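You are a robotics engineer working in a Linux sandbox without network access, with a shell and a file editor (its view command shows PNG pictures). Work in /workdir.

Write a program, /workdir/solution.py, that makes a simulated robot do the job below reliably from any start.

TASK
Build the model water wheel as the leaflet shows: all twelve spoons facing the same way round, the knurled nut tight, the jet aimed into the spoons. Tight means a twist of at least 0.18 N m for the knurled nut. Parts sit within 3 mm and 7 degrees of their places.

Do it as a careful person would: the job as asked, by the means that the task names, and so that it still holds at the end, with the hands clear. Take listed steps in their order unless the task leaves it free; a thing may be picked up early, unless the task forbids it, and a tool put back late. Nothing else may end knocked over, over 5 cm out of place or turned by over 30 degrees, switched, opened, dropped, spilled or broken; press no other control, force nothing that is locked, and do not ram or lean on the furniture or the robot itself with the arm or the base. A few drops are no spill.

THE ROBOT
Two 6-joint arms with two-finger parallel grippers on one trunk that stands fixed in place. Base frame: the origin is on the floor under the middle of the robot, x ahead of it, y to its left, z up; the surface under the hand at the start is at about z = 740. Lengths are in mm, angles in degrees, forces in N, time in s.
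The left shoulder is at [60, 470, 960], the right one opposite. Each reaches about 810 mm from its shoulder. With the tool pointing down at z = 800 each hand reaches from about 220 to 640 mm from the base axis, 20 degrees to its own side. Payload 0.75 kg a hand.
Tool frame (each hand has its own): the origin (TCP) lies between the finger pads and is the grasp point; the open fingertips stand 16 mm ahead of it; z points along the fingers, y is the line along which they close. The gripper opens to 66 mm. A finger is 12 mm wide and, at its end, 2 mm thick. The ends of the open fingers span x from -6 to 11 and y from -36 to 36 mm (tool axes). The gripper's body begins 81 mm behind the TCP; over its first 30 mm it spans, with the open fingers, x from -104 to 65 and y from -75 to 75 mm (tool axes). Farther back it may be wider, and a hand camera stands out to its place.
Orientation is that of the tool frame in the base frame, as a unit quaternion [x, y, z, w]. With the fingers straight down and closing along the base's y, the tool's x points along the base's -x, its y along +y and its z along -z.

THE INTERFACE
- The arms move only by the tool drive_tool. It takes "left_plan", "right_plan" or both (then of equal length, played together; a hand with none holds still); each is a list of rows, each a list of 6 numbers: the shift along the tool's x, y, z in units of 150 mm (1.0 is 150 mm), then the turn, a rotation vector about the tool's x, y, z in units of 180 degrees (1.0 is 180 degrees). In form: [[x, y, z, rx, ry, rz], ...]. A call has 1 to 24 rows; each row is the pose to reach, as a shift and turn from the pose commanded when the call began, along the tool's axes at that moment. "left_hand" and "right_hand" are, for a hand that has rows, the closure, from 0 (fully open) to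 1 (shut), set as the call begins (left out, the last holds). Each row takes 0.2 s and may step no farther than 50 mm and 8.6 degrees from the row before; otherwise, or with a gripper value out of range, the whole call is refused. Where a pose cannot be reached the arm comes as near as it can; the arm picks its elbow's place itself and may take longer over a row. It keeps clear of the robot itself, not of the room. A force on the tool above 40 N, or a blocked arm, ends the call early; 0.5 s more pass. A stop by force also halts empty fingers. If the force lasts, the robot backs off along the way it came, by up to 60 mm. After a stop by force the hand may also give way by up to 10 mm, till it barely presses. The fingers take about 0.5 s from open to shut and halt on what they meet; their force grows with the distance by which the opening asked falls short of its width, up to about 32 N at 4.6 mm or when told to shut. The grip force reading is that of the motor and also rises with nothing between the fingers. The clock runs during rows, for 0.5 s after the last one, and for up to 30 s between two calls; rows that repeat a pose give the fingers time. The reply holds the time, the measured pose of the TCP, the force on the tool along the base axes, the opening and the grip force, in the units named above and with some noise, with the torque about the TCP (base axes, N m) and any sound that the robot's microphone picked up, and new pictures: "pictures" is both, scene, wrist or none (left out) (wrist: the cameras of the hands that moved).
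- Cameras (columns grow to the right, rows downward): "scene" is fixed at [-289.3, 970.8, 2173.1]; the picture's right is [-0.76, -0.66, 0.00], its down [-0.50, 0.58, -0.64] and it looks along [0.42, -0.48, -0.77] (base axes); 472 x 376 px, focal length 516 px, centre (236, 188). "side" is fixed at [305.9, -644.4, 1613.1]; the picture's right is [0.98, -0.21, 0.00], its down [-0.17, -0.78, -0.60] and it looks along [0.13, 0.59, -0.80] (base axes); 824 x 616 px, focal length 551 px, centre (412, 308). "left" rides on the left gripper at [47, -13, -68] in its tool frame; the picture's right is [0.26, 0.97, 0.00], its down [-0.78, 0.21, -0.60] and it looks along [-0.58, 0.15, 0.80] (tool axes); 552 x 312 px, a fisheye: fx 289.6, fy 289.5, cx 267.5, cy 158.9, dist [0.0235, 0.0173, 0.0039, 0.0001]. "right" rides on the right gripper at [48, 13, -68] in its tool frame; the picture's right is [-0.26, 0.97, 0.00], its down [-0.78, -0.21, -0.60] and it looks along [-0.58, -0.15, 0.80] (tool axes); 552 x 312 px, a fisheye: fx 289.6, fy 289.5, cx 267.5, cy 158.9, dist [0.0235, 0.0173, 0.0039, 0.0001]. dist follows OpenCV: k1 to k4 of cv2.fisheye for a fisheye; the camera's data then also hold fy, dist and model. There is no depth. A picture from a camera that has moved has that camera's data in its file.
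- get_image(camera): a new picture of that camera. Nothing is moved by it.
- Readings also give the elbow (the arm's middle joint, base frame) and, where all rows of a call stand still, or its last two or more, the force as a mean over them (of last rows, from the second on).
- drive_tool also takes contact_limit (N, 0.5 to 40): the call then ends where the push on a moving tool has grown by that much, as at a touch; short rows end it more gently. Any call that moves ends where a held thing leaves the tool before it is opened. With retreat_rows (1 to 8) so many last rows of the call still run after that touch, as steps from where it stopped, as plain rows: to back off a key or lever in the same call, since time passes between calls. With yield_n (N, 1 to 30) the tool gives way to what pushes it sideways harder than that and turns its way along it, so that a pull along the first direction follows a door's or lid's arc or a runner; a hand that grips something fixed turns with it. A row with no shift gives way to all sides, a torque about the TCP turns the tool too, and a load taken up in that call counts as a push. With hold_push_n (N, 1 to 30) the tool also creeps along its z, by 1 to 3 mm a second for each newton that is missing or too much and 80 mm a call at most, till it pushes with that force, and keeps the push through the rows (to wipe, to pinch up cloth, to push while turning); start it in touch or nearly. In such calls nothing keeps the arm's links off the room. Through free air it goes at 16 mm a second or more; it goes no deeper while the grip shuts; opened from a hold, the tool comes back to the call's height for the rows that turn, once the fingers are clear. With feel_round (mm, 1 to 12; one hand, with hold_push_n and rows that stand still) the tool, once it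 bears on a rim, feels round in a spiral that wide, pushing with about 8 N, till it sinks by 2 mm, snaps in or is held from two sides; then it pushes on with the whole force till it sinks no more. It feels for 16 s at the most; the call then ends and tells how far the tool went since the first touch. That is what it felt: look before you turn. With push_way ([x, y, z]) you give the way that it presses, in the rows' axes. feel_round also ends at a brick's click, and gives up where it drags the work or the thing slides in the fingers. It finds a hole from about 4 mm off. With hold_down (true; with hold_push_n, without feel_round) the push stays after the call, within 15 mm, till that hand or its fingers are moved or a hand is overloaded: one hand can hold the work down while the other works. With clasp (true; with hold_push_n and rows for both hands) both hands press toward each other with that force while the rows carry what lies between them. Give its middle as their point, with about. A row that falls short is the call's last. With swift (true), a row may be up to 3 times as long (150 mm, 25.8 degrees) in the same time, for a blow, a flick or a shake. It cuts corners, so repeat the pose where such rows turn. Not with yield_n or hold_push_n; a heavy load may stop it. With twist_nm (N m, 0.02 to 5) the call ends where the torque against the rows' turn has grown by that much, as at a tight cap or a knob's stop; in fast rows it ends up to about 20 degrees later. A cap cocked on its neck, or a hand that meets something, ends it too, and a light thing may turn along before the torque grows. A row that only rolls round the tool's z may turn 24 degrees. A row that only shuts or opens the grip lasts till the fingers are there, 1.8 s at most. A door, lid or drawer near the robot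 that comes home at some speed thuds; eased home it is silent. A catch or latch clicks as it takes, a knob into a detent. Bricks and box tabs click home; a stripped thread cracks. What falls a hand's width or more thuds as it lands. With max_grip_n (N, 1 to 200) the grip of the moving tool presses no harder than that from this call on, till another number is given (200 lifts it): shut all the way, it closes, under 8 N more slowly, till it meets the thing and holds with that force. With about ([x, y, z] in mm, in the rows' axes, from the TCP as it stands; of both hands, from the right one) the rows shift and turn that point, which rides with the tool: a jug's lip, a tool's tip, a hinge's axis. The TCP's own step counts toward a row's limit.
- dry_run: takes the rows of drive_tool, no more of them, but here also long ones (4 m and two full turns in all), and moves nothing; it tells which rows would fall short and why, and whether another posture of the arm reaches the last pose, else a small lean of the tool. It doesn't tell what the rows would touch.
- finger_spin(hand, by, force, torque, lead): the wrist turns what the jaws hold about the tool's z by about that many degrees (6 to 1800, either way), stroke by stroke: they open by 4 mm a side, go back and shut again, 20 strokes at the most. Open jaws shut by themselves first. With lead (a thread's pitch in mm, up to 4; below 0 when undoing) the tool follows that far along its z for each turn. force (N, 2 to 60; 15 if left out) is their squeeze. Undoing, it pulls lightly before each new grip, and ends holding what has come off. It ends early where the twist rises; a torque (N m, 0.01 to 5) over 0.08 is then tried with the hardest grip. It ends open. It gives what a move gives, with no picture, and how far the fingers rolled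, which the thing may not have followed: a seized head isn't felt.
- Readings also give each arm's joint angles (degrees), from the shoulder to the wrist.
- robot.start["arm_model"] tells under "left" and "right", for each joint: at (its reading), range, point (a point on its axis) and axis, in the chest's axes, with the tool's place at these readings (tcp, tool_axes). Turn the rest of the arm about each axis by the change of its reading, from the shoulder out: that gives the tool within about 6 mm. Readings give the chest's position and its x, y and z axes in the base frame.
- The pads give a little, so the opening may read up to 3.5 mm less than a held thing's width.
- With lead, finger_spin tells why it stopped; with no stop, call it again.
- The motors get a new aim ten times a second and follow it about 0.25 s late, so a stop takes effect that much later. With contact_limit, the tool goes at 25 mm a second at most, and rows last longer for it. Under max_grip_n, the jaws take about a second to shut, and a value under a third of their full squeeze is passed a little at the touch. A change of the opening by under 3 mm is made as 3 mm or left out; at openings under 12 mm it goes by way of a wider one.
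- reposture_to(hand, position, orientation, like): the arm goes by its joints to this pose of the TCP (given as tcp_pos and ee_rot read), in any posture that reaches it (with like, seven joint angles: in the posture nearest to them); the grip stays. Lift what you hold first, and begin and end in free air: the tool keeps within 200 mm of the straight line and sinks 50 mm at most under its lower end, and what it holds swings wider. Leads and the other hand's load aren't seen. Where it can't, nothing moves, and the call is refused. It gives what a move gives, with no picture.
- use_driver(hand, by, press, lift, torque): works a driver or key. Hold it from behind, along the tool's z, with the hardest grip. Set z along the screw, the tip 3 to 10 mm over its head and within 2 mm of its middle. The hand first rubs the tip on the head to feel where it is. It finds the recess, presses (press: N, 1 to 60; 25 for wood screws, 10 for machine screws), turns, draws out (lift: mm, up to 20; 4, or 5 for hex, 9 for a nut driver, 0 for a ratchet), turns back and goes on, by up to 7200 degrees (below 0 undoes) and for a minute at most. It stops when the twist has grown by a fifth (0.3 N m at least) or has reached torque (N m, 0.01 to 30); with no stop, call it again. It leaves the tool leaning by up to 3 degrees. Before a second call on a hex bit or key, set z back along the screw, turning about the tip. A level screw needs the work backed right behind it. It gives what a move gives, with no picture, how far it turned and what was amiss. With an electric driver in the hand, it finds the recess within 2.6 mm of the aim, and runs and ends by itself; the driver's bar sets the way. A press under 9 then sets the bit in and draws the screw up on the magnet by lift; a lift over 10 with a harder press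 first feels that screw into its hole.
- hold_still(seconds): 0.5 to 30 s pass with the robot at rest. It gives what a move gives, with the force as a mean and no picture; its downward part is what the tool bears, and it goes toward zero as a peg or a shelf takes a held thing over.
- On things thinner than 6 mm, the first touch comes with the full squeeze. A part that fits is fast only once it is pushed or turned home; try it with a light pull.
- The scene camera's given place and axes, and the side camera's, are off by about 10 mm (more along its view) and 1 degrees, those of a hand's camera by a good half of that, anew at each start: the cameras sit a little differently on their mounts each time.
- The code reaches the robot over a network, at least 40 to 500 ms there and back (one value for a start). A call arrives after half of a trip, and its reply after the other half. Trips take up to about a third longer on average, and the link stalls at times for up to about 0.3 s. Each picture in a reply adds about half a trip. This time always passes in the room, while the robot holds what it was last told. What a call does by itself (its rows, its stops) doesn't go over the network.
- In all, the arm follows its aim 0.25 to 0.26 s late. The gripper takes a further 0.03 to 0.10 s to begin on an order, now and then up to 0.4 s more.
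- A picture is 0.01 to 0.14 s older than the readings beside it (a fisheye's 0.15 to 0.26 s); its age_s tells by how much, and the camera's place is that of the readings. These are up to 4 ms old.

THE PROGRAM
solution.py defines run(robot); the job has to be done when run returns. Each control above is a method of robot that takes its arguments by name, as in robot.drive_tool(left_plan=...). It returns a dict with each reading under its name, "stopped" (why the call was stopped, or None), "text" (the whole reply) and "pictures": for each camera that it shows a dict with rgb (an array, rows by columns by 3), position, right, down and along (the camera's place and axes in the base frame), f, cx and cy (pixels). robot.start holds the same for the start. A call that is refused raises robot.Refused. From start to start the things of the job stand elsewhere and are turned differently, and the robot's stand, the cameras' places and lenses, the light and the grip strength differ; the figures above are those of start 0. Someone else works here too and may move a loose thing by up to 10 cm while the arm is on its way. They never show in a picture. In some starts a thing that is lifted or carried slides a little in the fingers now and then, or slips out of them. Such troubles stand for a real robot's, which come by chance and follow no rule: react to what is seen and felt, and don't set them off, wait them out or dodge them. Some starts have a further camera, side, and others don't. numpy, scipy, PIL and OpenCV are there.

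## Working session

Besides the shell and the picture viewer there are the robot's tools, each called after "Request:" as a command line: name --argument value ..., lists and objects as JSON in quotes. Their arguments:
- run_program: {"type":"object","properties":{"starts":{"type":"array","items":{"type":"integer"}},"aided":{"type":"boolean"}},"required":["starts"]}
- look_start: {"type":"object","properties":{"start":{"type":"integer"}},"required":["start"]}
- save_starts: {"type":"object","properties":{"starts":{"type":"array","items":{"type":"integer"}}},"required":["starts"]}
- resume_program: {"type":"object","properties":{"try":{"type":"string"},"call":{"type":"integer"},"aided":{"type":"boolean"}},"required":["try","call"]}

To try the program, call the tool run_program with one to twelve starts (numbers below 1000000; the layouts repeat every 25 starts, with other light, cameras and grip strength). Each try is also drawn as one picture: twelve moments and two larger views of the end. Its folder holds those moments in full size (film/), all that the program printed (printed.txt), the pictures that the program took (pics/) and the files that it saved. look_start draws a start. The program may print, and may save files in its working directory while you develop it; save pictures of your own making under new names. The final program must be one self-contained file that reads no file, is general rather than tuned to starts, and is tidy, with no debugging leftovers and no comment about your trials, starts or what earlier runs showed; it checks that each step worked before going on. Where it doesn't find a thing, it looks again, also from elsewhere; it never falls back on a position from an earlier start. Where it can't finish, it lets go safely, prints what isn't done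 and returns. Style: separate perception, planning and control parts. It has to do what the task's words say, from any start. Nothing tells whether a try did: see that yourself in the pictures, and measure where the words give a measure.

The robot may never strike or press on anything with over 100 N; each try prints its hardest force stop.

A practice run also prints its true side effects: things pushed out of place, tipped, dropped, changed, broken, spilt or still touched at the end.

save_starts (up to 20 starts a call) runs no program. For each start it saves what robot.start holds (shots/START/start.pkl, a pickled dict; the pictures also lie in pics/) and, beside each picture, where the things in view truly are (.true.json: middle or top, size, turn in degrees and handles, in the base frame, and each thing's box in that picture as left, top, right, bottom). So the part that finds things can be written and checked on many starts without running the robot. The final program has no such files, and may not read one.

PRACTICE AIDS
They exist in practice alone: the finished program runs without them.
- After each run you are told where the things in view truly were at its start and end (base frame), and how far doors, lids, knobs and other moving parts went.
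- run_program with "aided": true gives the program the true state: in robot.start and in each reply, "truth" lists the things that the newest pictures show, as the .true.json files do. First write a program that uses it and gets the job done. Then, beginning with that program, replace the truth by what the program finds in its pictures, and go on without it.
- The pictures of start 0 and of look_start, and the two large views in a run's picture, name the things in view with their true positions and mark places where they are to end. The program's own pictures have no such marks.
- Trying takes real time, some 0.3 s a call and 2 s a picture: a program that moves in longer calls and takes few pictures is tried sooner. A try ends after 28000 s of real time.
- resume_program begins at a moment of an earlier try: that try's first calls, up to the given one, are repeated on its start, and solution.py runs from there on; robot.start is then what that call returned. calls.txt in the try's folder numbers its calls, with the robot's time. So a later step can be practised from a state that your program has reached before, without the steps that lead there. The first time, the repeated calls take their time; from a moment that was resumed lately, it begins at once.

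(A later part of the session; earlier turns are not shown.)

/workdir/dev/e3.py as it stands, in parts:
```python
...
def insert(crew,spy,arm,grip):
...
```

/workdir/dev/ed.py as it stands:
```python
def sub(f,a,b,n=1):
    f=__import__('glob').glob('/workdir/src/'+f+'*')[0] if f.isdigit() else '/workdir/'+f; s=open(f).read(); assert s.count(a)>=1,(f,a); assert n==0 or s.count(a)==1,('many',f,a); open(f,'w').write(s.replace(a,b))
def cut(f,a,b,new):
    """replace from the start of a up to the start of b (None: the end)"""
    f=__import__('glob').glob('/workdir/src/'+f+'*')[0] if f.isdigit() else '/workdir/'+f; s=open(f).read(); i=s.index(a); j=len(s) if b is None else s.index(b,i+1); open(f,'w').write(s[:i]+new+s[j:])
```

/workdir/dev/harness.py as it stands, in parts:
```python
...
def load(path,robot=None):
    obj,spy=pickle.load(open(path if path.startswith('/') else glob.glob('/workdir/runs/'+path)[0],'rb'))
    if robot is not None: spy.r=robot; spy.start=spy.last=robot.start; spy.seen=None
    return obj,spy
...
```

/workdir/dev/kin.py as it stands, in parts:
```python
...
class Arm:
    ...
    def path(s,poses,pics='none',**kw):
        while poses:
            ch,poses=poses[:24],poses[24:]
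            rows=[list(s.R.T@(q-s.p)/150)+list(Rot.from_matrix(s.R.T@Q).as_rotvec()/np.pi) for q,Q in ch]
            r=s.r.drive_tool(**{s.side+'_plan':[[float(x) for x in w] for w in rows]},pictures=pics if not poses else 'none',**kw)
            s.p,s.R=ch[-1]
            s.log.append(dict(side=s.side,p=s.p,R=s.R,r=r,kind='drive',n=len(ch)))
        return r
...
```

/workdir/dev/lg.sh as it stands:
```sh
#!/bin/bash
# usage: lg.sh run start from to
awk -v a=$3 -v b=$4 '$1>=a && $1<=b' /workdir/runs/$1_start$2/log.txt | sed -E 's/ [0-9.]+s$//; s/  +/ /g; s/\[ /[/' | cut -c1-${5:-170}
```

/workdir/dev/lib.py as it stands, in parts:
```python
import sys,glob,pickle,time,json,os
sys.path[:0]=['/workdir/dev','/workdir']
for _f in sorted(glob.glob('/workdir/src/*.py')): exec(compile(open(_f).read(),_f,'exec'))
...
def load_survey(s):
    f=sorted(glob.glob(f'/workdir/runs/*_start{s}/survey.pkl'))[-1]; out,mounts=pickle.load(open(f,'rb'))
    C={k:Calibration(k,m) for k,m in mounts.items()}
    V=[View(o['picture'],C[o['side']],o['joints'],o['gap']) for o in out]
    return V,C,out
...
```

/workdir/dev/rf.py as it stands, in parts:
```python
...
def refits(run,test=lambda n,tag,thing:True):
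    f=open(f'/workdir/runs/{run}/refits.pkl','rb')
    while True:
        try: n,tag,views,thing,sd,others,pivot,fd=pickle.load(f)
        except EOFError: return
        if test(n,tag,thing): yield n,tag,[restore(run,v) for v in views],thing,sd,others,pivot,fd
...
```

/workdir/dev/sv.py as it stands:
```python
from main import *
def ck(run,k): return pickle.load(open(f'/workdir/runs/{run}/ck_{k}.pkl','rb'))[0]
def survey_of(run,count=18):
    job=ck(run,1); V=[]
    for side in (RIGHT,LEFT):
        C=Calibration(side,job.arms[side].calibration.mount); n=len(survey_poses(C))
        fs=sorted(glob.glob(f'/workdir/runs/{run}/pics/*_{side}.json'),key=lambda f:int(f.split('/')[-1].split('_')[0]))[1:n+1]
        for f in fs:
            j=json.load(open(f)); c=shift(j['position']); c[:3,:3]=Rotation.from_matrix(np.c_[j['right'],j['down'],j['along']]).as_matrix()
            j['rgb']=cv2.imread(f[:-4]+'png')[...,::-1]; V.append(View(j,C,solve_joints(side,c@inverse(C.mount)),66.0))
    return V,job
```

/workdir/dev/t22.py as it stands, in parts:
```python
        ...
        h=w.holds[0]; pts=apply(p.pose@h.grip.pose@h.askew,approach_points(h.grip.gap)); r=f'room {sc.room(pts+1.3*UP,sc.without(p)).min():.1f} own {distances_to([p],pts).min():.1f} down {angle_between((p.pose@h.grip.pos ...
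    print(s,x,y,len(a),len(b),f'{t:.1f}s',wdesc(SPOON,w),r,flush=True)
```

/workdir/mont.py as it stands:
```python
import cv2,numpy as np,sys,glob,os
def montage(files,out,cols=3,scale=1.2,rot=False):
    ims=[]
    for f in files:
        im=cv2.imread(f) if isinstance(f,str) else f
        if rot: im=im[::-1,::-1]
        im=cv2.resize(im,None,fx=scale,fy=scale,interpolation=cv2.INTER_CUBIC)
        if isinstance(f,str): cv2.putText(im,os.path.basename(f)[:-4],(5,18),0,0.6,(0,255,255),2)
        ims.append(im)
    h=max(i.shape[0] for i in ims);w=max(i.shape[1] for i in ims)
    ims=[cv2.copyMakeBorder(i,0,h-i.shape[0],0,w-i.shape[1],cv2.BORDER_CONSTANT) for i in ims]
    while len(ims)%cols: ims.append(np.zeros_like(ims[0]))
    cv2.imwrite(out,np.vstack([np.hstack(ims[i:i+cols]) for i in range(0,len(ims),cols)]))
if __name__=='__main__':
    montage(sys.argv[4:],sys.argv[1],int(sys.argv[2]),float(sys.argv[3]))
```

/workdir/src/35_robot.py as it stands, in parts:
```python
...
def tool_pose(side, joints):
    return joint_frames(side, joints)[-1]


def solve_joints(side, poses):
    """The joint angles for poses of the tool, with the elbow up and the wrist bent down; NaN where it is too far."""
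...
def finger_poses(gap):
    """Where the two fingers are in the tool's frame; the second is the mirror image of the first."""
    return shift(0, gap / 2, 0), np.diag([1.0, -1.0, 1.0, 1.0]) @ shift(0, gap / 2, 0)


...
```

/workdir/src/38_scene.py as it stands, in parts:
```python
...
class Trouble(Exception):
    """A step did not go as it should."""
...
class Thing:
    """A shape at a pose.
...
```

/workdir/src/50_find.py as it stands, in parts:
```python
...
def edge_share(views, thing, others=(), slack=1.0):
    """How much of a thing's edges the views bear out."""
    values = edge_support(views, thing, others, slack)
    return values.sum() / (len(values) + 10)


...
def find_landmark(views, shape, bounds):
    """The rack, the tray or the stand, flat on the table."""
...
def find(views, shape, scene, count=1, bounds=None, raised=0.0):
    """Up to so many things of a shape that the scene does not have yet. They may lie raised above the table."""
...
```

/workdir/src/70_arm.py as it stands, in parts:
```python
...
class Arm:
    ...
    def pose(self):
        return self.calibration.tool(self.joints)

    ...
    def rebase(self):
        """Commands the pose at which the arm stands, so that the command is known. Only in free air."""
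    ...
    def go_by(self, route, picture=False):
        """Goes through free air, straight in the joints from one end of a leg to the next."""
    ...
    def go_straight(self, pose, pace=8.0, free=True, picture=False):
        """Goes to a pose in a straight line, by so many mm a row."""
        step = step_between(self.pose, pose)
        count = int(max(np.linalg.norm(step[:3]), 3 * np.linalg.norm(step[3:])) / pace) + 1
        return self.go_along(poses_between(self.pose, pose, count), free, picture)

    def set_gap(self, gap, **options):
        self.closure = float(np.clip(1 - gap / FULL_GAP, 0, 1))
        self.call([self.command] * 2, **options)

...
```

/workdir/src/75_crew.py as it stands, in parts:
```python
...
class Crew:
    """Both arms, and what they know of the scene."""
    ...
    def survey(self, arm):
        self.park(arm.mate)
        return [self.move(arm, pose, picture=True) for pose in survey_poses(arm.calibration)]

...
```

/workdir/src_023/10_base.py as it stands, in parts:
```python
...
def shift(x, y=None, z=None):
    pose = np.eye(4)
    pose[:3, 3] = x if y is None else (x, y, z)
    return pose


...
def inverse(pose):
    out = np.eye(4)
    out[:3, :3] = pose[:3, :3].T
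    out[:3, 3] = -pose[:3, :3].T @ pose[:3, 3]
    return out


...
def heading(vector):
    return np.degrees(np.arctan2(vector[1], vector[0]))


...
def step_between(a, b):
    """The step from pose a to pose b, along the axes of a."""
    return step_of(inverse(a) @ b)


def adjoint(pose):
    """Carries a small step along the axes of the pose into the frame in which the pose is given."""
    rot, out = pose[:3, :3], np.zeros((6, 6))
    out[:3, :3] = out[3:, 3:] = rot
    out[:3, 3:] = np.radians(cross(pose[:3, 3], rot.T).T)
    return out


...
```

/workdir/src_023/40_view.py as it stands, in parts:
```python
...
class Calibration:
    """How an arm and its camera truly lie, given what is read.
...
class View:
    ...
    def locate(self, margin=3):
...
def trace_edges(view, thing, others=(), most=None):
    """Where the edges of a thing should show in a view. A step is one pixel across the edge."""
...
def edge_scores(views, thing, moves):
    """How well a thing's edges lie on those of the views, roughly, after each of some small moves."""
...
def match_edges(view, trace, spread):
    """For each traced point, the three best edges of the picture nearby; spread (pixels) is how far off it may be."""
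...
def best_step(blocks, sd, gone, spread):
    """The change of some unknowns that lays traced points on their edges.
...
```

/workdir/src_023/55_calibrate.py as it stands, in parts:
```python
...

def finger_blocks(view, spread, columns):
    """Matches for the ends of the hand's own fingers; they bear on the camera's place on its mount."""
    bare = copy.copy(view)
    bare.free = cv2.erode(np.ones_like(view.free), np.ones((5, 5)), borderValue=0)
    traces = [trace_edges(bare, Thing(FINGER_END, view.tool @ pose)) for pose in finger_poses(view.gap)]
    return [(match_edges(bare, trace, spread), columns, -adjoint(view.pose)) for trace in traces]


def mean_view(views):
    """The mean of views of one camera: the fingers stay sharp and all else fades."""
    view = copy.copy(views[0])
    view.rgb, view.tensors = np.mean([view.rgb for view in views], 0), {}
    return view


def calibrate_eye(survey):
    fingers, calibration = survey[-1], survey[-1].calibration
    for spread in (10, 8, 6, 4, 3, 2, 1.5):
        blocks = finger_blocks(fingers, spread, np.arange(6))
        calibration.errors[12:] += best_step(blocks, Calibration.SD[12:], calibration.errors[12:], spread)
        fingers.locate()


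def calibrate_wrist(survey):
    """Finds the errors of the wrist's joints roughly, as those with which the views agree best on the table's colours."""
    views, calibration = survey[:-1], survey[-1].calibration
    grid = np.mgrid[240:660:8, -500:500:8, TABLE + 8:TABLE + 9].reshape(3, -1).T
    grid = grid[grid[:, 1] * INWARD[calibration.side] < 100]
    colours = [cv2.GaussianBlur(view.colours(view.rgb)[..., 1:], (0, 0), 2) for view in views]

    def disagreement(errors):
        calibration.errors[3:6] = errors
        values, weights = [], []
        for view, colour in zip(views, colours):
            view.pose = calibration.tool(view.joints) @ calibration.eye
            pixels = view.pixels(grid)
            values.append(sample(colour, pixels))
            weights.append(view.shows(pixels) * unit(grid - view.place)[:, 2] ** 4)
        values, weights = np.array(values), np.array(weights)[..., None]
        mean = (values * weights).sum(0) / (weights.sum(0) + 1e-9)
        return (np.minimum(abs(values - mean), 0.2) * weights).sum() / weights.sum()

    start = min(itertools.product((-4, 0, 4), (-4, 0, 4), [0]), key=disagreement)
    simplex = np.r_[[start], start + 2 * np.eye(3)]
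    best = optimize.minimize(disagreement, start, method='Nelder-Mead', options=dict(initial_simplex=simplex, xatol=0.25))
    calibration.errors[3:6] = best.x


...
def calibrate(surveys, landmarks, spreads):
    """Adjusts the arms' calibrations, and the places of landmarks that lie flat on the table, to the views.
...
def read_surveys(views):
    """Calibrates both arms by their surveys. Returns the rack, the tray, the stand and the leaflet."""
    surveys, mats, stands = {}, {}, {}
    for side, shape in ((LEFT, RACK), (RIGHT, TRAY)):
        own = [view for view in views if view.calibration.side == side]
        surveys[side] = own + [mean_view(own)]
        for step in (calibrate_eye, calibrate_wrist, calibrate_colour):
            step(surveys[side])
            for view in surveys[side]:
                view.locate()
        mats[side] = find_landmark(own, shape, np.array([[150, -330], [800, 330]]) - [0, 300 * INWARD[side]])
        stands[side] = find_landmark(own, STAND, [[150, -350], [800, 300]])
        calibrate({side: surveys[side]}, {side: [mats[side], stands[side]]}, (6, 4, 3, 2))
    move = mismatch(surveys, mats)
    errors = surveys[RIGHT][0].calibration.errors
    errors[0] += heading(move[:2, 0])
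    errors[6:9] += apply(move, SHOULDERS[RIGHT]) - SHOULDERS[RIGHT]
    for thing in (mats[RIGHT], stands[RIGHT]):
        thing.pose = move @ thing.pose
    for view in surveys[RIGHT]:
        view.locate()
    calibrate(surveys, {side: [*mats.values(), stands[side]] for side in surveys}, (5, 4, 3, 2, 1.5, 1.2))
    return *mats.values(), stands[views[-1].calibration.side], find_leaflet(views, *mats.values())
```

View /workdir/v/a.png

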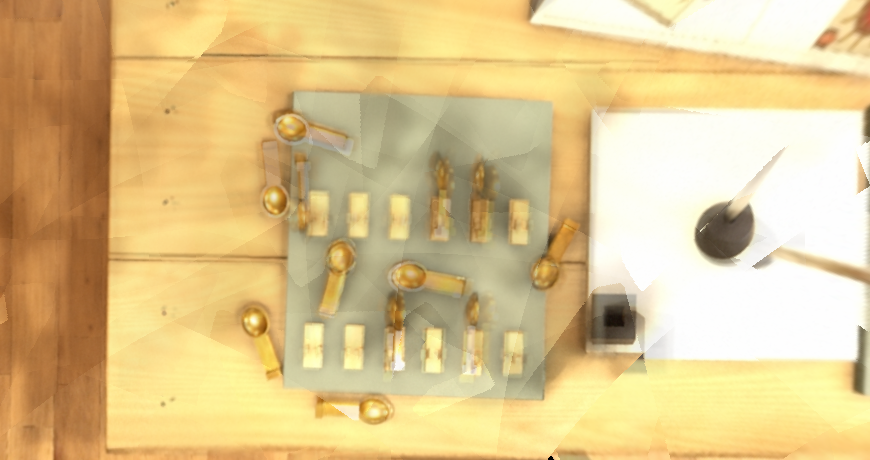

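```bash
cd /workdir; python3 - <<'E'
import sys; sys.path.insert(0,'dev')
from ed import *
cut('55',"def finger_blocks(","def mean_view(",'''def unmasked(view):
    """A view in which the hand's own fingers count too."""
    bare = copy.copy(view)
    bare.free = cv2.erode(np.ones_like(view.free), np.ones((5, 5)), borderValue=0)
    return bare


def finger_ends(view):
    return [Thing(FINGER_END, view.tool @ pose) for pose in finger_poses(view.gap)]


def finger_blocks(view, spread, columns):
    """Matches for the ends of the hand's own fingers; they bear on the camera's place on its mount."""
    bare = unmasked(view)
    return [(match_edges(bare, trace_edges(bare, end), spread), columns, -adjoint(view.pose))
            for end in finger_ends(view)]


''')
cut('55',"def calibrate_eye(","def calibrate_wrist(",'''def calibrate_eye(survey):
    """Finds the camera's place on its mount, as that from which the fingers look as they do."""
    fingers, errors = survey[-1], survey[-1].calibration.errors[12:]

    def fit(start):
        errors[:] = *start, 0, 0, 0
        fingers.locate()
        for spread in (6, 4, 3, 2, 1.5):
            errors[:] += best_step(finger_blocks(fingers, spread, np.arange(6)), Calibration.SD[12:], errors, spread)
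            fingers.locate()
        return sum(edge_share([unmasked(fingers)], end) for end in finger_ends(fingers)), errors.copy()

    steps = np.mgrid[-20:21:1.5, -20:21:1.5, -28:29:4].reshape(3, -1).T
    moves = fingers.pose @ np.array([shift(-step) for step in steps]) @ inverse(fingers.pose)
    scores = sum(edge_scores([unmasked(fingers)], end, moves) for end in finger_ends(fingers))
    errors[:] = max(map(fit, errors[:3] + steps[np.argsort(-scores)[:12]]), key=lambda item: item[0])[1]


''')
E
cat > dev/t46.py <<'E'
from sv import *
for run in sys.argv[1:]:
    V,job=survey_of(run) if '_' in run else (load_survey(int(run))[0],None)
    for side,shape in ((LEFT,RACK),(RIGHT,TRAY)):
        own=[v for v in V if v.calibration.side==side]; sv=own+[mean_view(own)]; C=own[0].calibration; t=time.process_time()
        calibrate_eye(sv); sv[-1].locate(); sh=[edge_share([unmasked(sv[-1])],e) for e in finger_ends(sv[-1])]; t=time.process_time()-t; e0=C.errors[12:].copy()
        for step in (calibrate_wrist, calibrate_colour): [v.locate() for v in sv]; step(sv)
        [v.locate() for v in sv]
        mat=find_landmark(own, shape, np.array([[150, -330], [800, 330]]) - [0, 300 * INWARD[side]]); st=find_landmark(own, STAND, [[150, -350], [800, 300]]); o=[]
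        for sp in ((6,4,3,2),)*2:
            o+=[edge_share(own,mat,slack=2.0),edge_share(own,st,slack=2.0)]; calibrate({side:sv},{side:[mat,st]},sp)
        print(run[-9:],side[0],f'{t:.1f}s',np.array(sh),(e0-C.errors[12:]).round(1),np.array(o+[edge_share(own,mat,slack=2.0),edge_share(own,st,slack=2.0)]),round(heading(mat.pose[:2,0])),C.errors[12:15].round(0),flush=True)
E
export OMP_NUM_THREADS=1 OPENBLAS_NUM_THREADS=1; cd dev; (python3 t46.py $(cd ../runs; ls -d 024_start* 023_start*) > /tmp/d1.txt 2>&1 &); python3 t46.py $(seq 0 24) > /tmp/d2.txt 2>&1; sleep 20; cat /tmp/d1.txt /tmp/d2.txt
```

```text
23_start0 l 0.4s [0.8  0.83] [-0.   0.2 -0.1  0.2  0.   0. ] [0.66 0.71 0.8  0.86 0.8  0.86] -1 [ 0. -2.  2.]
23_start0 r 0.3s [0.79 0.8 ] [ 0.3  0.1  0.2  0.2 -0.2 -0.1] [0.81 0.78 0.88 0.85 0.88 0.85] -1 [-2.  3.  1.]
23_start1 l 0.3s [0.79 0.82] [ 0.4 -0.1 -0.  -0.1 -0.2 -0.1] [0.61 0.57 0.79 0.88 0.79 0.88] 1 [2. 5. 3.]
23_start1 r 0.3s [0.77 0.79] [-0.7  0.   0.2  0.1  0.4  0. ] [0.78 0.69 0.87 0.85 0.87 0.85] 0 [-3. -1.  1.]
3_start11 l 0.3s [0.81 0.83] [ 0.1  0.4 -0.   0.3 -0.   0. ] [0.65 0.66 0.79 0.87 0.79 0.87] 1 [ 6.  3. -9.]
3_start11 r 0.3s [0.78 0.79] [-0.7 -0.3  0.1 -0.2  0.5  0. ] [0.76 0.65 0.88 0.88 0.88 0.88] -1 [-7. -1. -3.]
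3_start16 l 0.3s [0.8  0.82] [0.  0.1 0.1 0.1 0.  0. ] [0.71 0.79 0.78 0.86 0.78 0.86] -1 [ 8.  5. -6.]
3_start16 r 0.4s [0.8  0.81] [-0.4 -0.1  0.2 -0.   0.2 -0. ] [0.77 0.72 0.86 0.86 0.86 0.86] -1 [ 5.  5. -2.]
3_start20 l 0.3s [0.8  0.81] [ 0.1  0.2 -0.2  0.1  0.   0.1] [0.67 0.74 0.81 0.89 0.81 0.89] -1 [ 6. -3.  1.]
3_start20 r 0.3s [0.66 0.8 ] [ 0.8 -0.1  0.5  0.1 -0.5 -0. ] [0.73 0.74 0.88 0.86 0.88 0.86] -1 [ -1.  -1. -23.]
3_start22 l 0.3s [0.8 0.8] [ 1.2 -0.3 -0.1 -0.3 -0.7 -0.2] [0.59 0.47 0.76 0.83 0.76 0.83] 1 [ -4.   3. -12.]
3_start22 r 0.3s [0.81 0.81] [-0.3 -0.   0.1  0.   0.2 -0. ] [0.68 0.63 0.88 0.88 0.88 0.88] 0 [-1.  0.  1.]
23_start3 l 0.3s [0.78 0.81] [ 0.5 -0.2 -0.1 -0.2 -0.3 -0.1] [0.64 0.6  0.75 0.82 0.75 0.82] 1 [-0.  0. -3.]
23_start3 r 0.3s [0.81 0.8 ] [ 0.3 -0.  -0.   0.  -0.2 -0. ] [0.85 0.78 0.87 0.83 0.87 0.83] -4 [-5.  7. -9.]
23_start5 l 0.3s [0.78 0.79] [ 0.3  0.2 -0.1  0.1 -0.1  0.1] [0.77 0.83 0.79 0.86 0.79 0.86] 9 [ 1. -5. -4.]
23_start5 r 0.3s [0.72 0.81] [-0.4 -0.1  0.  -0.1  0.2  0. ] [0.81 0.75 0.87 0.84 0.87 0.84] -1 [ 4. -2. -1.]
23_start7 l 0.3s [0.81 0.81] [ 1.  -0.2 -0.1 -0.1 -0.6 -0.2] [0.62 0.67 0.76 0.87 0.76 0.87] -1 [-8.  4. -7.]
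23_start7 r 0.3s [0.77 0.8 ] [ 0.1  0.1  0.2  0.2 -0.  -0. ] [0.77 0.7  0.88 0.86 0.88 0.86] -1 [-7. -2. -8.]
23_start8 l 0.3s [0.8  0.83] [-0.2 -0.3  0.1 -0.2  0.1 -0. ] [0.65 0.59 0.76 0.87 0.76 0.87] 1 [ 2. -0. -2.]
23_start8 r 0.4s [0.83 0.81] [ 0.1 -0.1 -0.  -0.1 -0.1 -0.1] [0.6  0.58 0.91 0.88 0.91 0.88] -2 [-5.  5.  3.]
4_start27 l 0.3s [0.79 0.83] [ 0.2 -0.   0.1  0.  -0.1 -0.1] [0.61 0.66 0.74 0.84 0.74 0.84] 0 [ 3.  5. -6.]
4_start27 r 0.3s [0.65 0.77] [ 0.1  0.3  0.2  0.3 -0.   0. ] [0.62 0.64 0.87 0.85 0.87 0.85] 1 [-1. -9. -3.]
4_start29 l 0.3s [0.81 0.83] [ 0.4  0.1  0.1  0.1 -0.2 -0.1] [0.6  0.62 0.74 0.83 0.74 0.83] -2 [-3.  9. -1.]
4_start29 r 0.3s [0.69 0.81] [-0.4  0.3  0.2  0.3  0.2 -0.1] [0.62 0.69 0.88 0.87 0.88 0.87] -3 [ -2.  -4. -10.]
4_start31 l 0.3s [0.81 0.83] [ 0.   0.3 -0.2  0.2  0.   0. ] [0.58 0.64 0.75 0.85 0.75 0.85] 1 [1. 3. 2.]
4_start31 r 0.3s [0.81 0.81] [-0.3 -0.  -0.  -0.   0.1 -0. ] [0.79 0.69 0.85 0.85 0.85 0.85] 0 [-2.  3.  7.]
4_start34 l 0.3s [0.81 0.82] [ 0.1  0.2 -0.3  0.1 -0.   0. ] [0.69 0.69 0.78 0.86 0.78 0.86] -2 [ -0.   6. -12.]
4_start34 r 0.3s [0.8  0.79] [-0.  -0.1  0.  -0.1 -0.  -0. ] [0.75 0.75 0.9  0.88 0.9  0.88] 0 [ 1. -1. 17.]
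4_start35 l 0.3s [0.79 0.83] [ 0.1 -0.1 -0.1 -0.1 -0.1 -0. ] [0.68 0.69 0.77 0.84 0.77 0.84] 0 [-1.  3.  4.]
4_start35 r 0.3s [0.76 0.81] [-0.3 -0.2  0.3 -0.   0.1 -0.1] [0.69 0.61 0.89 0.84 0.89 0.84] -1 [ 0. -0. -1.]
4_start37 l 0.3s [0.8  0.82] [ 0.3  0.2 -0.2  0.1 -0.2 -0. ] [0.6  0.58 0.8  0.9  0.8  0.9 ] 0 [ 1. -4.  2.]
4_start37 r 0.3s [0.74 0.8 ] [ 0.1  0.1 -0.1  0.1 -0.1 -0. ] [0.7  0.68 0.89 0.87 0.89 0.87] 0 [ 4. -4.  9.]
4_start38 l 0.3s [0.81 0.82] [ 0.8  0.2 -0.3  0.  -0.5 -0.1] [0.62 0.64 0.76 0.87 0.76 0.87] 1 [-4.  1.  9.]
4_start38 r 0.4s [0.8 0.8] [ 0.1 -0.1  0.2 -0.  -0.1  0. ] [0.82 0.71 0.86 0.85 0.86 0.85] 0 [-5.  4. -4.]
4_start39 l 0.4s [0.81 0.78] [ 0.1 -0.4  0.1 -0.3 -0.1 -0.1] [0.62 0.63 0.79 0.88 0.79 0.88] 1 [-1. -2. -9.]
4_start39 r 0.3s [0.8  0.81] [ 0.1 -0.1  0.1 -0.  -0.1  0. ] [0.74 0.76 0.85 0.84 0.85 0.84] 2 [ 2.  2. -4.]
4_start40 l 0.3s [0.78 0.81] [ 0.2 -0.1  0.2 -0.  -0.1 -0. ] [0.73 0.79 0.74 0.83 0.74 0.83] 0 [ 4. -1. -4.]
4_start40 r 0.3s [0.81 0.78] [-0.5  0.  -0.1 -0.1  0.3  0. ] [0.74 0.68 0.86 0.84 0.86 0.84] 0 [ 1.  1. 15.]
4_start42 l 0.3s [0.82 0.83] [-0.1 -0.3  0.3 -0.1  0.1 -0. ] [0.64 0.67 0.78 0.85 0.78 0.85] 1 [-1.  6. -4.]
4_start42 r 0.4s [0.78 0.82] [ 0.2  0.1  0.   0.1 -0.2 -0. ] [0.73 0.68 0.87 0.87 0.87 0.87] -2 [-1. -1. -2.]
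4_start43 l 0.3s [0.75 0.8 ] [ 0.   0.1  0.   0.2 -0.  -0. ] [0.61 0.7  0.75 0.85 0.75 0.85] -2 [ 3. -3. -1.]
4_start43 r 0.3s [0.71 0.75] [-0.2  0.1  0.2  0.2  0.1  0. ] [0.63 0.43 0.77 0.57 0.77 0.57] -1 [ 3. -6.  2.]
4_start44 l 0.3s [0.79 0.8 ] [-0.2  0.1  0.   0.1  0.2  0.1] [0.7  0.7  0.79 0.86 0.79 0.86] 0 [-4. -3. -1.]
4_start44 r 0.3s [0.73 0.77] [-0.4  0.2  0.1  0.2  0.2 -0.1] [0.78 0.77 0.84 0.86 0.84 0.86] 0 [-6. -5.  1.]
0 l 0.4s [0.8  0.82] [ 0.   0.1  0.   0.1 -0.  -0. ] [0.67 0.76 0.81 0.89 0.81 0.89] -1 [ 0. -2.  1.]
0 r 0.3s [0.78 0.81] [ 0.   0.2  0.1  0.2 -0.  -0. ] [0.84 0.82 0.88 0.86 0.88 0.86] 0 [-2.  2.  1.]
1 l 0.3s [0.79 0.82] [ 0.4  0.1 -0.1 -0.  -0.3 -0. ] [0.63 0.59 0.79 0.87 0.79 0.87] 1 [2. 5. 3.]
1 r 0.3s [0.76 0.79] [-0.6  0.1 -0.   0.1  0.3 -0. ] [0.81 0.71 0.88 0.86 0.88 0.86] 0 [-3. -1.  1.]
2 l 0.4s [0.8  0.83] [-0.3 -0.2  0.2 -0.1  0.2  0. ] [0.63 0.63 0.76 0.86 0.76 0.86] 0 [3. 4. 3.]
2 r 0.4s [0.81 0.8 ] [ 0.4 -0.2  0.4 -0.  -0.3 -0.1] [0.68 0.6  0.86 0.84 0.86 0.84] 1 [-0.  7.  2.]
3 l 0.4s [0.78 0.81] [ 0.4 -0.1 -0.1 -0.1 -0.3 -0. ] [0.65 0.62 0.74 0.83 0.74 0.83] 1 [-0.  0. -3.]
3 r 0.4s [0.81 0.8 ] [ 0.5 -0.2  0.2 -0.1 -0.3 -0. ] [0.84 0.78 0.87 0.84 0.87 0.84] -4 [ -5.   7. -10.]
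4 l 0.3s [0.8  0.83] [ 0.1 -0.   0.   0.  -0.1 -0. ] [0.73 0.81 0.79 0.85 0.79 0.85] -2 [2. 2. 6.]
4 r 0.3s [0.78 0.81] [-0.2  0.2 -0.1  0.1  0.1 -0. ] [0.63 0.66 0.86 0.81 0.86 0.81] -3 [-5. -2. -2.]
5 l 0.3s [0.78 0.79] [ 0.2  0.1  0.2  0.2 -0.1  0. ] [0.75 0.8  0.78 0.85 0.78 0.85] 9 [ 1. -5. -4.]
5 r 0.3s [0.72 0.8 ] [-0.4  0.  -0.2 -0.1  0.2 -0. ] [0.75 0.69 0.89 0.86 0.89 0.86] -1 [ 4. -2. -1.]
6 l 0.3s [0.78 0.79] [-0.1  0.   0.   0.   0.1 -0. ] [0.67 0.68 0.75 0.86 0.75 0.86] 1 [-6. -2. -3.]
6 r 0.3s [0.76 0.8 ] [-0.3  0.2 -0.3  0.1  0.2 -0. ] [0.77 0.72 0.83 0.84 0.83 0.84] 0 [ 7.  5. -1.]
7 l 0.3s [0.81 0.81] [ 0.6 -0.1 -0.1 -0.1 -0.4 -0.1] [0.64 0.69 0.75 0.84 0.75 0.84] -1 [-8.  4. -7.]
7 r 0.3s [0.77 0.8 ] [-0.1  0.1  0.2  0.1  0.1 -0. ] [0.74 0.69 0.88 0.87 0.88 0.87] -1 [-7. -1. -8.]
8 l 0.3s [0.8  0.83] [-0.3 -0.1  0.2  0.   0.1 -0.1] [0.69 0.65 0.77 0.87 0.77 0.87] 1 [ 2. -0. -2.]
8 r 0.4s [0.82 0.81] [-0.   0.2 -0.1  0.1 -0.  -0.1] [0.58 0.55 0.9  0.86 0.9  0.86] -2 [-5.  5.  3.]
9 l 0.4s [0.77 0.8 ] [-0.3 -0.2  0.4 -0.1  0.1 -0.1] [0.66 0.68 0.75 0.84 0.75 0.84] -2 [ 1. -4. -5.]
9 r 0.4s [0.82 0.82] [-0.1  0.  -0.1  0.   0.  -0. ] [0.74 0.78 0.89 0.87 0.89 0.87] 0 [3. 3. 2.]
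10 l 0.3s [0.8  0.82] [-0.4  0.1 -0.1  0.1  0.2 -0.1] [0.75 0.8  0.8  0.88 0.8  0.88] 0 [ 4.  2. -2.]
10 r 0.3s [0.66 0.81] [-0.6  0.2 -0.2  0.1  0.3 -0. ] [0.66 0.64 0.88 0.83 0.88 0.83] -1 [ 3. -5. -2.]
11 l 0.3s [0.81 0.83] [ 0.2  0.1 -0.2  0.  -0.1 -0. ] [0.64 0.67 0.8  0.88 0.8  0.88] 1 [ 6.  4. -8.]
11 r 0.3s [0.78 0.79] [-0.5 -0.   0.  -0.1  0.3 -0. ] [0.82 0.72 0.87 0.86 0.87 0.86] -1 [-7. -1. -2.]
12 l 0.3s [0.82 0.8 ] [ 0.3  0.3  0.1  0.2 -0.2 -0. ] [0.59 0.51 0.77 0.87 0.77 0.87] 0 [-2.  0. -6.]
12 r 0.3s [0.76 0.77] [ 0.2  0.1  0.   0.1 -0.1 -0. ] [0.75 0.71 0.88 0.83 0.88 0.83] 0 [-2. -4.  5.]
13 l 0.3s [0.8  0.82] [ 0.6  0.  -0.1  0.  -0.4 -0. ] [0.62 0.66 0.75 0.86 0.75 0.86] 1 [-3.  2. -1.]
13 r 0.3s [0.77 0.78] [ 0.   0.1 -0.   0.1 -0.  -0. ] [0.81 0.79 0.85 0.83 0.85 0.83] 0 [-4. -1.  0.]
14 l 0.3s [0.79 0.81] [ 0.5 -0.  -0.  -0.  -0.3 -0.1] [0.67 0.69 0.8  0.89 0.8  0.89] 1 [-3. -3.  2.]
14 r 0.3s [0.75 0.81] [-0.   0.1 -0.3 -0.1 -0.  -0. ] [0.77 0.78 0.86 0.85 0.86 0.85] 3 [ 8.  3. -0.]
15 l 0.3s [0.81 0.83] [-0.2  0.2 -0.2  0.1  0.1  0. ] [0.76 0.81 0.78 0.86 0.78 0.86] 0 [-0.  3. -2.]
15 r 0.3s [0.8  0.82] [-0.  -0.  -0.1 -0.1 -0.  -0.1] [0.83 0.76 0.9  0.86 0.9  0.86] 0 [2. 1. 3.]
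16 l 0.3s [0.8  0.82] [ 0.2 -0.   0.1  0.  -0.1 -0. ] [0.75 0.82 0.78 0.86 0.78 0.86] -1 [ 8.  5. -6.]
16 r 0.3s [0.81 0.81] [-0.5  0.1 -0.3 -0.   0.3  0. ] [0.74 0.71 0.86 0.87 0.86 0.87] -1 [ 5.  5. -2.]
17 l 0.3s [0.81 0.77] [ 0.7  0.1 -0.4  0.  -0.4  0. ] [0.6  0.67 0.8  0.88 0.8  0.88] 1 [-4. -3. -6.]
17 r 0.3s [0.67 0.81] [-0.7  0.2 -0.3  0.1  0.4 -0.1] [0.77 0.75 0.86 0.87 0.86 0.87] -2 [ 0. -6. -4.]
18 l 0.4s [0.8  0.82] [-0.1  0.   0.1  0.1  0.  -0. ] [0.63 0.74 0.78 0.87 0.77 0.87] -2 [ 2. -1.  0.]
18 r 0.3s [0.8  0.81] [-0.6  0.  -0.2 -0.1  0.3 -0. ] [0.7  0.66 0.77 0.89 0.77 0.89] -1 [-2.  2. -6.]
19 l 0.3s [0.81 0.82] [ 0.  -0.1  0.1 -0.  -0.   0. ] [0.68 0.68 0.8  0.86 0.8  0.87] 1 [-4.  6. -7.]
19 r 0.3s [0.67 0.77] [-0.3  0.1 -0.2  0.   0.1 -0. ] [0.79 0.73 0.86 0.87 0.86 0.87] 0 [-3. -5. -4.]
20 l 0.3s [0.8  0.81] [ 0.2  0.4 -0.3  0.3 -0.1 -0. ] [0.67 0.77 0.81 0.89 0.81 0.89] -1 [ 6. -3.  1.]
20 r 0.3s [0.66 0.8 ] [ 0.8 -0.1  0.2 -0.  -0.5  0. ] [0.77 0.71 0.89 0.86 0.89 0.86] -1 [ -1.  -1. -23.]
21 l 0.3s [0.81 0.81] [ 0.4  0.2 -0.   0.2 -0.3 -0. ] [0.68 0.71 0.79 0.86 0.79 0.86] -1 [-2.  1. -5.]
21 r 0.3s [0.75 0.79] [-0.7  0.3 -0.3  0.1  0.4 -0.1] [0.74 0.73 0.9  0.87 0.9  0.87] 0 [ 3. -2.  7.]
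22 l 0.3s [0.8 0.8] [ 0.7 -0.1 -0.1 -0.1 -0.4 -0.1] [0.64 0.51 0.79 0.85 0.79 0.85] 1 [ -3.   3. -12.]
22 r 0.3s [0.81 0.81] [-0.3  0.1 -0.3  0.   0.2 -0. ] [0.64 0.61 0.88 0.88 0.88 0.88] 0 [-1.  0.  1.]
23 l 0.3s [0.8  0.83] [ 0.2  0.  -0.   0.  -0.1 -0. ] [0.69 0.74 0.77 0.84 0.77 0.84] -1 [6. 7. 2.]
23 r 0.3s [0.81 0.8 ] [ 0.2  0.3 -0.4  0.1 -0.2 -0. ] [0.71 0.68 0.86 0.86 0.86 0.86] -1 [2. 3. 5.]
24 l 0.3s [0.81 0.81] [ 0.3  0.2 -0.1  0.1 -0.2  0. ] [0.68 0.74 0.8  0.88 0.8  0.88] -1 [-0. -4. -1.]
24 r 0.4s [0.8 0.8] [-0.2  0.2 -0.1  0.1  0.1 -0.1] [0.81 0.77 0.91 0.85 0.91 0.85] 0 [-6. -1. -3.]
```

```bash
cd /workdir; python3 - <<'E'
import sys; sys.path.insert(0,'dev')
from ed import *
sub('55',"""    return *mats.values(), stands[views""","""    if min(edge_share(surveys[side][:-1], mats[side], slack=2.0) for side in surveys) < 0.55:
        raise Trouble('the rack and the tray cannot be made out')
    return *mats.values(), stands[views""")
E
grep -n "STEP 9 " runs/024_start34/log.txt;  dev/lg.sh 024 34 0 2000 150 | awk '/STEP 9 /{f=1} f' | head -90
```

```text
155:252 STEP 9 fit spoon 6 987s
252 STEP 9 fit spoon 6
252 way from_table 6.7 L:E+x9l0cb > R:F-x31l-15cr
252 chose spoon [367.2 281.5 755.8]
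256 loose spoon l 2 m 0.94 [3.2 -3.9 0.5 -1.3 7. -2.1] 
256 way from_table 6.9 L:E+x9l0cb > R:F-x31l-15cr
258 loose spoon l 3 m 0.97 [-0.2 -0.1 -0.2 -1.7 -0.3 -0.1] 
262 reach [-0.9 0.4 -0.1 -0. -0.1 -0.2]
263 shut l gap 14.60 of 13.80
264 held spoon l 1 m 0.79 [-0.1 -0.6 0.1 -1.8 -0. 2. ] gap 14.6
264 way from_hand 5.7 L:E+x10l2cb > R:F-x31l-15cr
266 TROUBLE the left arm was stopped: stopped in row 8 (left hand): the held thing left the tool; the commanded pose is now the measured one
271 find spoon 0.89 [336.6 232.8 754.7]
271 way from_table 7.4 L:E+x4l-15cb > R:F-x31l-15cr
271 chose spoon [268.1 443.9 746.5]
273 loose spoon l 2 m 0.97 [0.2 -0.1 0.4 -1.3 1.6 -0.2] 
273 way from_table 7.4 L:E+x4l-15cb > R:F-x31l-15cr
275 loose spoon l 3 m 0.99 [-0.1 0. 0.3 -1.6 -0.2 0.2] 
296 reach [55. 18.3 -0.1 -5. 14.5 -1.6]
296 TROUBLE something is in the way of the left hand
298 way from_table 7.6 L:E+x4l-15cb > R:F-x31l-15cr
298 chose spoon [268.1 443.8 747.2]
303 loose spoon l 2 m 0.35 [0.1 0.3 -0. -0. 0.4 -0.1] 
303 TROUBLE the spoon is not where it was
314 find spoon 1.01 [264.2 443.6 742.6]
314 way from_table 7.6 L:E+x9l0cb > R:F-x31l-15cr
314 chose spoon [336.6 232.8 754.7]
316 loose spoon l 2 m 0.97 [-1.2 1.6 1.6 4.5 1.1 0.4] 
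316 way from_table 7.6 L:E+x9l0cb > R:F-x31l-15cr
320 loose spoon l 3 m 0.96 [0.2 0. 0.3 -3.6 -0.8 0.1] 
320 TROUBLE the spoon lies otherwise than it seemed
322 way from_table 7.5 L:E+x4l15cb > R:F-x31l-15cr
322 chose spoon [335.6 234.4 756.6]
325 loose spoon l 2 m 1.04 [-0.7 -2.7 -0.9 0.6 1.1 -0.9] 
325 way from_table 9.1 L:E+x4l15cb > R:F-x31l-15cr
327 loose spoon l 3 m 0.98 [0.3 -0.3 0.5 2. 0.7 -0.8] 
327 TROUBLE the spoon lies otherwise than it seemed
329 way from_table 8.9 L:E+x4l15cb > R:F-x31l-15cr
329 chose spoon [335.2 231.4 756.1]
332 loose spoon l 2 m 1.04 [-0.3 0. -0. -1.5 -0.9 0.7] 
332 way from_table 8.6 L:E+x4l15cb > R:F-x31l-15cr
334 loose spoon l 3 m 1.03 [-0. -0.1 0.1 -1.3 -0.3 -0.2] 
334 TROUBLE the spoon lies otherwise than it seemed
334 way from_table 8.8 L:E+x4l15cb > R:F-x31l-15cr
334 chose spoon [334.8 231.3 756.2]
337 loose spoon l 2 m 1.05 [1.2 0.2 1.9 -1.8 0. 1.6] 
337 way from_table 7.2 L:E+x4l0cb > R:F-x31l-15cr
339 loose spoon l 3 m 1.01 [-0. 0.1 -0.2 -1.5 -0. 0.4] 
339 TROUBLE the spoon lies otherwise than it seemed
341 way from_table 7.3 L:E+x4l0cb > R:F-x31l-15cr
341 chose spoon [336.1 231.5 757.8]
344 loose spoon l 2 m 1.09 [-0.7 0.7 -1.8 4.1 1.1 -1.8] 
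344 way from_table 8.8 L:E+x4l15cb > R:F-x31l-15cr
346 loose spoon l 3 m 1.04 [-0.4 0.2 -0.5 0.6 -0.7 0.6] 
346 TROUBLE the spoon lies otherwise than it seemed
346 way from_table 8.6 L:E+x4l15cb > R:F-x31l-15cr
346 chose spoon [335. 232.4 755.5]
349 loose spoon l 2 m 0.97 [2.2 -0.6 5. -4.2 -0.4 1.4] 
349 way from_table 6.4 L:E+x9l0cb > R:F-x31l-15cr
351 loose spoon l 3 m 0.86 [-0. 0. 0.2 0.4 0.2 -0.3] 
351 TROUBLE the spoon lies otherwise than it seemed
351 way from_table 6.4 L:E+x9l0cb > R:F-x31l-15cr
351 chose spoon [337.1 231.8 760.7]
354 loose spoon l 2 m 1.05 [-1.7 -0.6 -2.7 2.8 0.1 -1.1] 
354 way from_table 7.3 L:E+x4l0cb > R:F-x31l-15cr
356 loose spoon l 3 m 0.95 [-0.1 0. -0.4 -0. -0.2 0.6] 
356 TROUBLE the spoon lies otherwise than it seemed
356 way from_table 7.4 L:E+x4l0cb > R:F-x31l-15cr
356 chose spoon [335.3 231.2 757.6]
359 loose spoon l 2 m 1.09 [-0.2 0.4 -0.8 0.8 0.2 -0.7] 
359 way from_table 7.9 L:E+x4l15cb > R:F-x31l-15cr
361 loose spoon l 3 m 1.07 [-0.1 -0.1 -0. 0.1 -0.1 -0.2] 
381 reach [-2.1 2.1 -3.3 -0.6 -0.4 0.2]
381 TROUBLE something is in the way of the left hand
383 way from_table 7.9 L:E+x4l15cb > R:F-x31l-15cr
383 chose spoon [335.1 231.6 756.8]
386 loose spoon l 2 m 0.94 [-4.1 5.8 1.8 -0.3 -3. 1.2] 
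386 way from_table 7.3 L:E+x9l0cb > R:F-x31l-15cr
388 loose spoon l 3 m 0.92 [-1.2 3.3 -2.3 -2.5 -1.3 2.5] 
392 reach [1.9 1.6 -1.4 -0.7 0.4 0.6]
393 shut l gap 14.60 of 13.80
394 held spoon l 1 m 0.91 [0.5 0.8 -0.9 -1.1 1. 0.5] gap 14.6
394 way from_hand 5.7 L:E+x8l0cb > R:F-x31l-15cr
396 held spoon l 1 m 1.04 [-0.9 0.4 -0.3 1.4 0.6 -0.3] gap 14.6
398 offered spoon r 1 m 1.14 [1.4 -0.9 2.2 2. -0.6 -4. ] lead 22
400 pass_over spoon r 2 m 1.11 [0.1 -0. 0. 0.4 -0.1 0.1] 
404 reach [0.3 -1. -1.4 -0.1 0.1 0.4]
405 shut r gap 4.90 of 6.10
410 held spoon r 1 m 0.87 [-0.1 -1.3 1.6 -0.3 1.5 0. ] gap 4.9
410 way from_hand 1.0 R:F-x32l-14cr
411 held spoon r 1 m 0.90 [0.5 0. 2.1 -0. 2. 0. ] gap 4.9
```

```bash
cd /workdir; sed -n 274,300p runs/024_start34/calls.txt | tr '\n' ';'; cat dev/m.py; python3 dev/m.py 024_start34 "o0273*,o0275*,o0303*,o0320*" 2 600; sed -n 1,97p src/60*.py
```

```text
274 887.9 s drive_tool;275 890.4 s drive_tool;276 892.2 s drive_tool;277 893.5 s drive_tool;278 895.0 s drive_tool;279 896.4 s drive_tool;280 898.5 s drive_tool;281 901.4 s drive_tool;282 903.9 s drive_tool;283 906.3 s drive_tool;284 908.5 s drive_tool;285 911.7 s drive_tool;286 914.1 s drive_tool;287 916.6 s drive_tool;288 919.1 s drive_tool;289 922.1 s drive_tool;290 923.4 s drive_tool;291 924.4 s drive_tool;292 925.5 s drive_tool;293 926.5 s drive_tool;294 929.8 s drive_tool;295 930.8 s drive_tool;296 932.0 s drive_tool;297 933.3 s drive_tool;298 934.3 s drive_tool;299 936.5 s drive_tool;300 937.6 s drive_tool;import sys,glob,cv2,numpy as np
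# usage: m.py run pattern[,pattern] cols width
fs=sorted(sum([glob.glob(f"{'/tmp/mm' if sys.argv[1]=='mm' else '/workdir/runs/'+sys.argv[1]+'*'}/{p}") for p in sys.argv[2].split(',')],[])); cols=int(sys.argv[3]); w=int(sys.argv[4]); ims=[]
for f in fs:
    im=cv2.imread(f); im=cv2.resize(im,(w,int(w*im.shape[0]/im.shape[1])),interpolation=cv2.INTER_AREA); cv2.putText(im,f.split('/')[-1][:-4],(3,14),0,.5,(0,0,255),1); ims.append(im)
h=max(i.shape[0] for i in ims); ims=[np.pad(i,((0,h-i.shape[0]),(0,0),(0,0))) for i in ims]; ims+=[0*ims[0]]*(-len(ims)%cols)
cv2.imwrite('/workdir/v/a.png',np.vstack([np.hstack(ims[k:k+cols]) for k in range(0,len(ims),cols)]))
# ----------------------------------------------------------------------------------------------------------------
# Planning: free space and routes
# ----------------------------------------------------------------------------------------------------------------

TRAVEL = np.array([9.0, 9.0, 7.0, 3.5, 4.0, 1.6])
ROUTE_ROOM = 12.0


def hand_points(gap):
    return np.r_[finger_points(gap), PALM.points]


def hand_things(tool, gap):
    return [Thing(PALM, tool)] + [Thing(FINGER, tool @ pose) for pose in finger_poses(gap)]


def travel(a, b):
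    """About how far (mm) the hand goes between two sets of joint angles."""
    return np.linalg.norm((b - a) * TRAVEL, axis=-1)


def plan_route(scene, arm, goal, things):
    """Joint angles, from one to the next of which the arm can go straight, ending at the goal; None if there are none."""
    points, start = arm.points(), arm.joints

    def room(path):
        return scene.room(apply_each([arm.calibration.tool(joints) for joints in path], points), things).min(1)

    ends = np.minimum(room([start, goal]) - 1.5, ROUTE_ROOM)

    def free(a, b):
        path = np.linspace(a, b, int(travel(a, b) / 14) + 2)
        needed = np.minimum(ends[0] + 0.1 * travel(start, path), ends[1] + 0.1 * travel(goal, path))
        return all((room(path[k::4]) >= np.minimum(needed[k::4], ROUTE_ROOM)).all() for k in range(min(4, len(path))))

    def escapes(joints):
        pose, back = arm.calibration.tool(joints), unit((SHOULDERS[arm.side] - arm.calibration.tool(joints)[:3, 3]) * [1, 1, 0])
        poses = [shift(UP * up + back * inward) @ pose for up, inward in ((50, 0), (50, 50), (110, 30), (110, 110), (0, 90))]
        poses += [shift(UP * 60) @ pose @ shift(0, 0, -60), pose @ shift(0, 0, -70)]
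        return [joints] + [via for via in arm.calibration.rough_joints(poses) if joint_room(via) > 0 and free(joints, via)]

    if free(start, goal):
        return [goal]
    firsts, lasts = escapes(start), escapes(goal)
    pairs = sorted(itertools.product(firsts, lasts), key=lambda p: travel(start, p[0]) + travel(*p) + travel(p[1], goal))
    for first, last in pairs[1:]:
        if free(first, last):
            return [first, last, goal]
    for swing, reach in itertools.product((0, -20, 20), ((-5, 95), (-30, 115), (10, 65))):
        for first, last in pairs[::3]:
            middle = (first + last) / 2
            middle[:3] = middle[0] + swing * INWARD[arm.side], *reach
            if free(first, middle) and free(middle, last):
                return [first, middle, last, goal]
    return None


def sight_line(calibration):
    """The direction (in the tool's frame) of the middle of what the camera sees beside the fingers."""
    return unit([-0.38, -0.1 * calibration.eye[1, 3] / 13, 0.92])


def viewpoint(calibration, point, height, lean, roll, veer=0.0):
    """The tool's pose from which its camera, so high above a point, looks at it."""
    turn = pointing(bearing_of(calibration.side, point) + veer, lean, roll)
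    sight = turn[:3, :3] @ sight_line(calibration)
    return shift(point + sight * height / min(sight[2], -0.4)) @ turn @ shift(-calibration.eye[:3, 3])


def viewpoints(scene, arm, point, height, count, things):
    """Free poses, one after the other, from which the camera sees a point from different sides."""
    calibration = arm.calibration
    poses = np.array([viewpoint(calibration, point, height, lean, roll, veer) for lean, roll, veer in itertools.product(
        (-15, 0, 15, 30, 45), (-165, -120, -80, -40, 0, 40, 80, 120, 165), (-40, 0, 40))])
    joints = calibration.rough_joints(poses)
    sights = unit((poses @ calibration.eye)[:, :3, 3] - point)
    costs = np.where((joint_room(joints) > 5) & (sights[:, 2] > 0.65), 3 * (1 - sights[:, 2]), np.inf)
    found, before = [], arm.joints
    while len(found) < count and np.isfinite(costs).any():
        best = np.argmin(costs + np.nan_to_num(travel(before, joints)) / 500)
        costs[best] = np.inf
        if scene.room(apply(poses[best], arm.points()), things).min() > ROUTE_ROOM:
            found.append(poses[best])
            before = joints[best]
            costs += 2 * np.exp(-np.square(sights - sights[best]).sum(1) / 0.25)
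    return found


def survey_poses(calibration):
    """Poses from which the camera sees its half of the table twice over, with the wrist turned every way."""
    side = calibration.side
    stops = [(-14, 300, -12, 0), (-10, 470, 0, 0), (0, 620, 15, 10), (25, 630, 10, -20), (48, 660, 18, 0), (30, 470, -10, 15),
             (40, 320, -15, -10), (57, 500, 10, 85), (42, 480, 20, 95), (26, 400, 0, 90), (10, 420, 10, 80),
             (-8, 290, 12, 160), (-2, 450, 30, 165), (14, 570, 35, 165), (30, 400, 25, 165), (48, 580, 35, 160),
             (38, 560, 15, -100), (6, 440, 10, -90)]
    return [viewpoint(calibration, apply(shift(SHOULDERS[side] * [1, 1, 0]) @ rz(INWARD[side] * bearing), [reach, 0, TABLE]),
                      250, lean, INWARD[side] * roll) for bearing, reach, lean, roll in stops]
```

View /workdir/v/a.png

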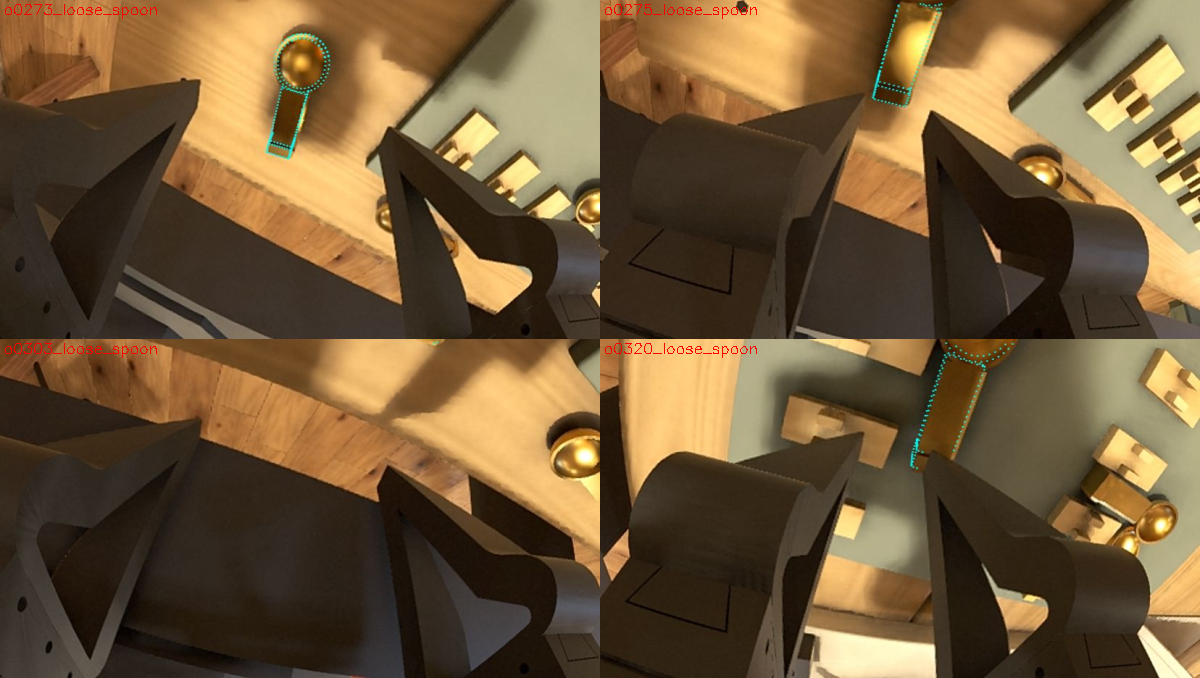

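```bash
cd /workdir; cat > dev/t47.py <<'E'
from rf import *
for n,tag,views,thing,sd,others,pivot,f in refits('024_start34',lambda n,tag,t:n==275):
    v=views[-1]; print(v.joints,v.tool,v.gap); pickle.dump((v.joints,v.gap),open('/workdir/v/j275.pkl','wb'))
    print(solve_joints(LEFT,tool_pose(LEFT,v.joints)@shift(0,0,30)))
E
export OMP_NUM_THREADS=1 OPENBLAS_NUM_THREADS=1; cd dev; python3 t47.py; cat > /workdir/solution.py <<'E'
import sys; sys.path[:0]=['/workdir/dev']
from lib import *
def run(robot):
    crew=Crew(robot); a=crew.arms[LEFT]; j,gap=pickle.load(open('/workdir/v/j275.pkl','rb'))
    ask=a.ask
    def spy(c,**k):
        r=ask(c,**k); print('>>',r['text'][:r['text'].find('clock')][:500].strip()); return r
    a.ask=spy; a.rebase(); a.set_gap(gap); p=tool_pose(LEFT,j)
    a.go_by([solve_joints(LEFT,shift(40,0,100)@p)]); a.go_by([j]); print(a.joints-j)
    r=robot.dry_run(left_plan=[[0,0,k*5/150,0,0,0] for k in range(1,8)]); print(r['text'][:900])
    for z in (21,28):
        a.go_straight(p@shift(0,0,z),pace=5); print(step_between(a.pose,p@shift(0,0,z)),a.joints)
E
```

```text
[-11.07   7.51 144.87   2.96  42.1  158.97] [[  0.93   0.25  -0.26 244.84]
 [  0.25  -0.97  -0.01 434.75]
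 [ -0.26  -0.06  -0.96 790.74]
 [  0.     0.     0.     1.  ]] 22.4
[-10.81  13.7  146.64   3.65  34.14 158.4 ]
```

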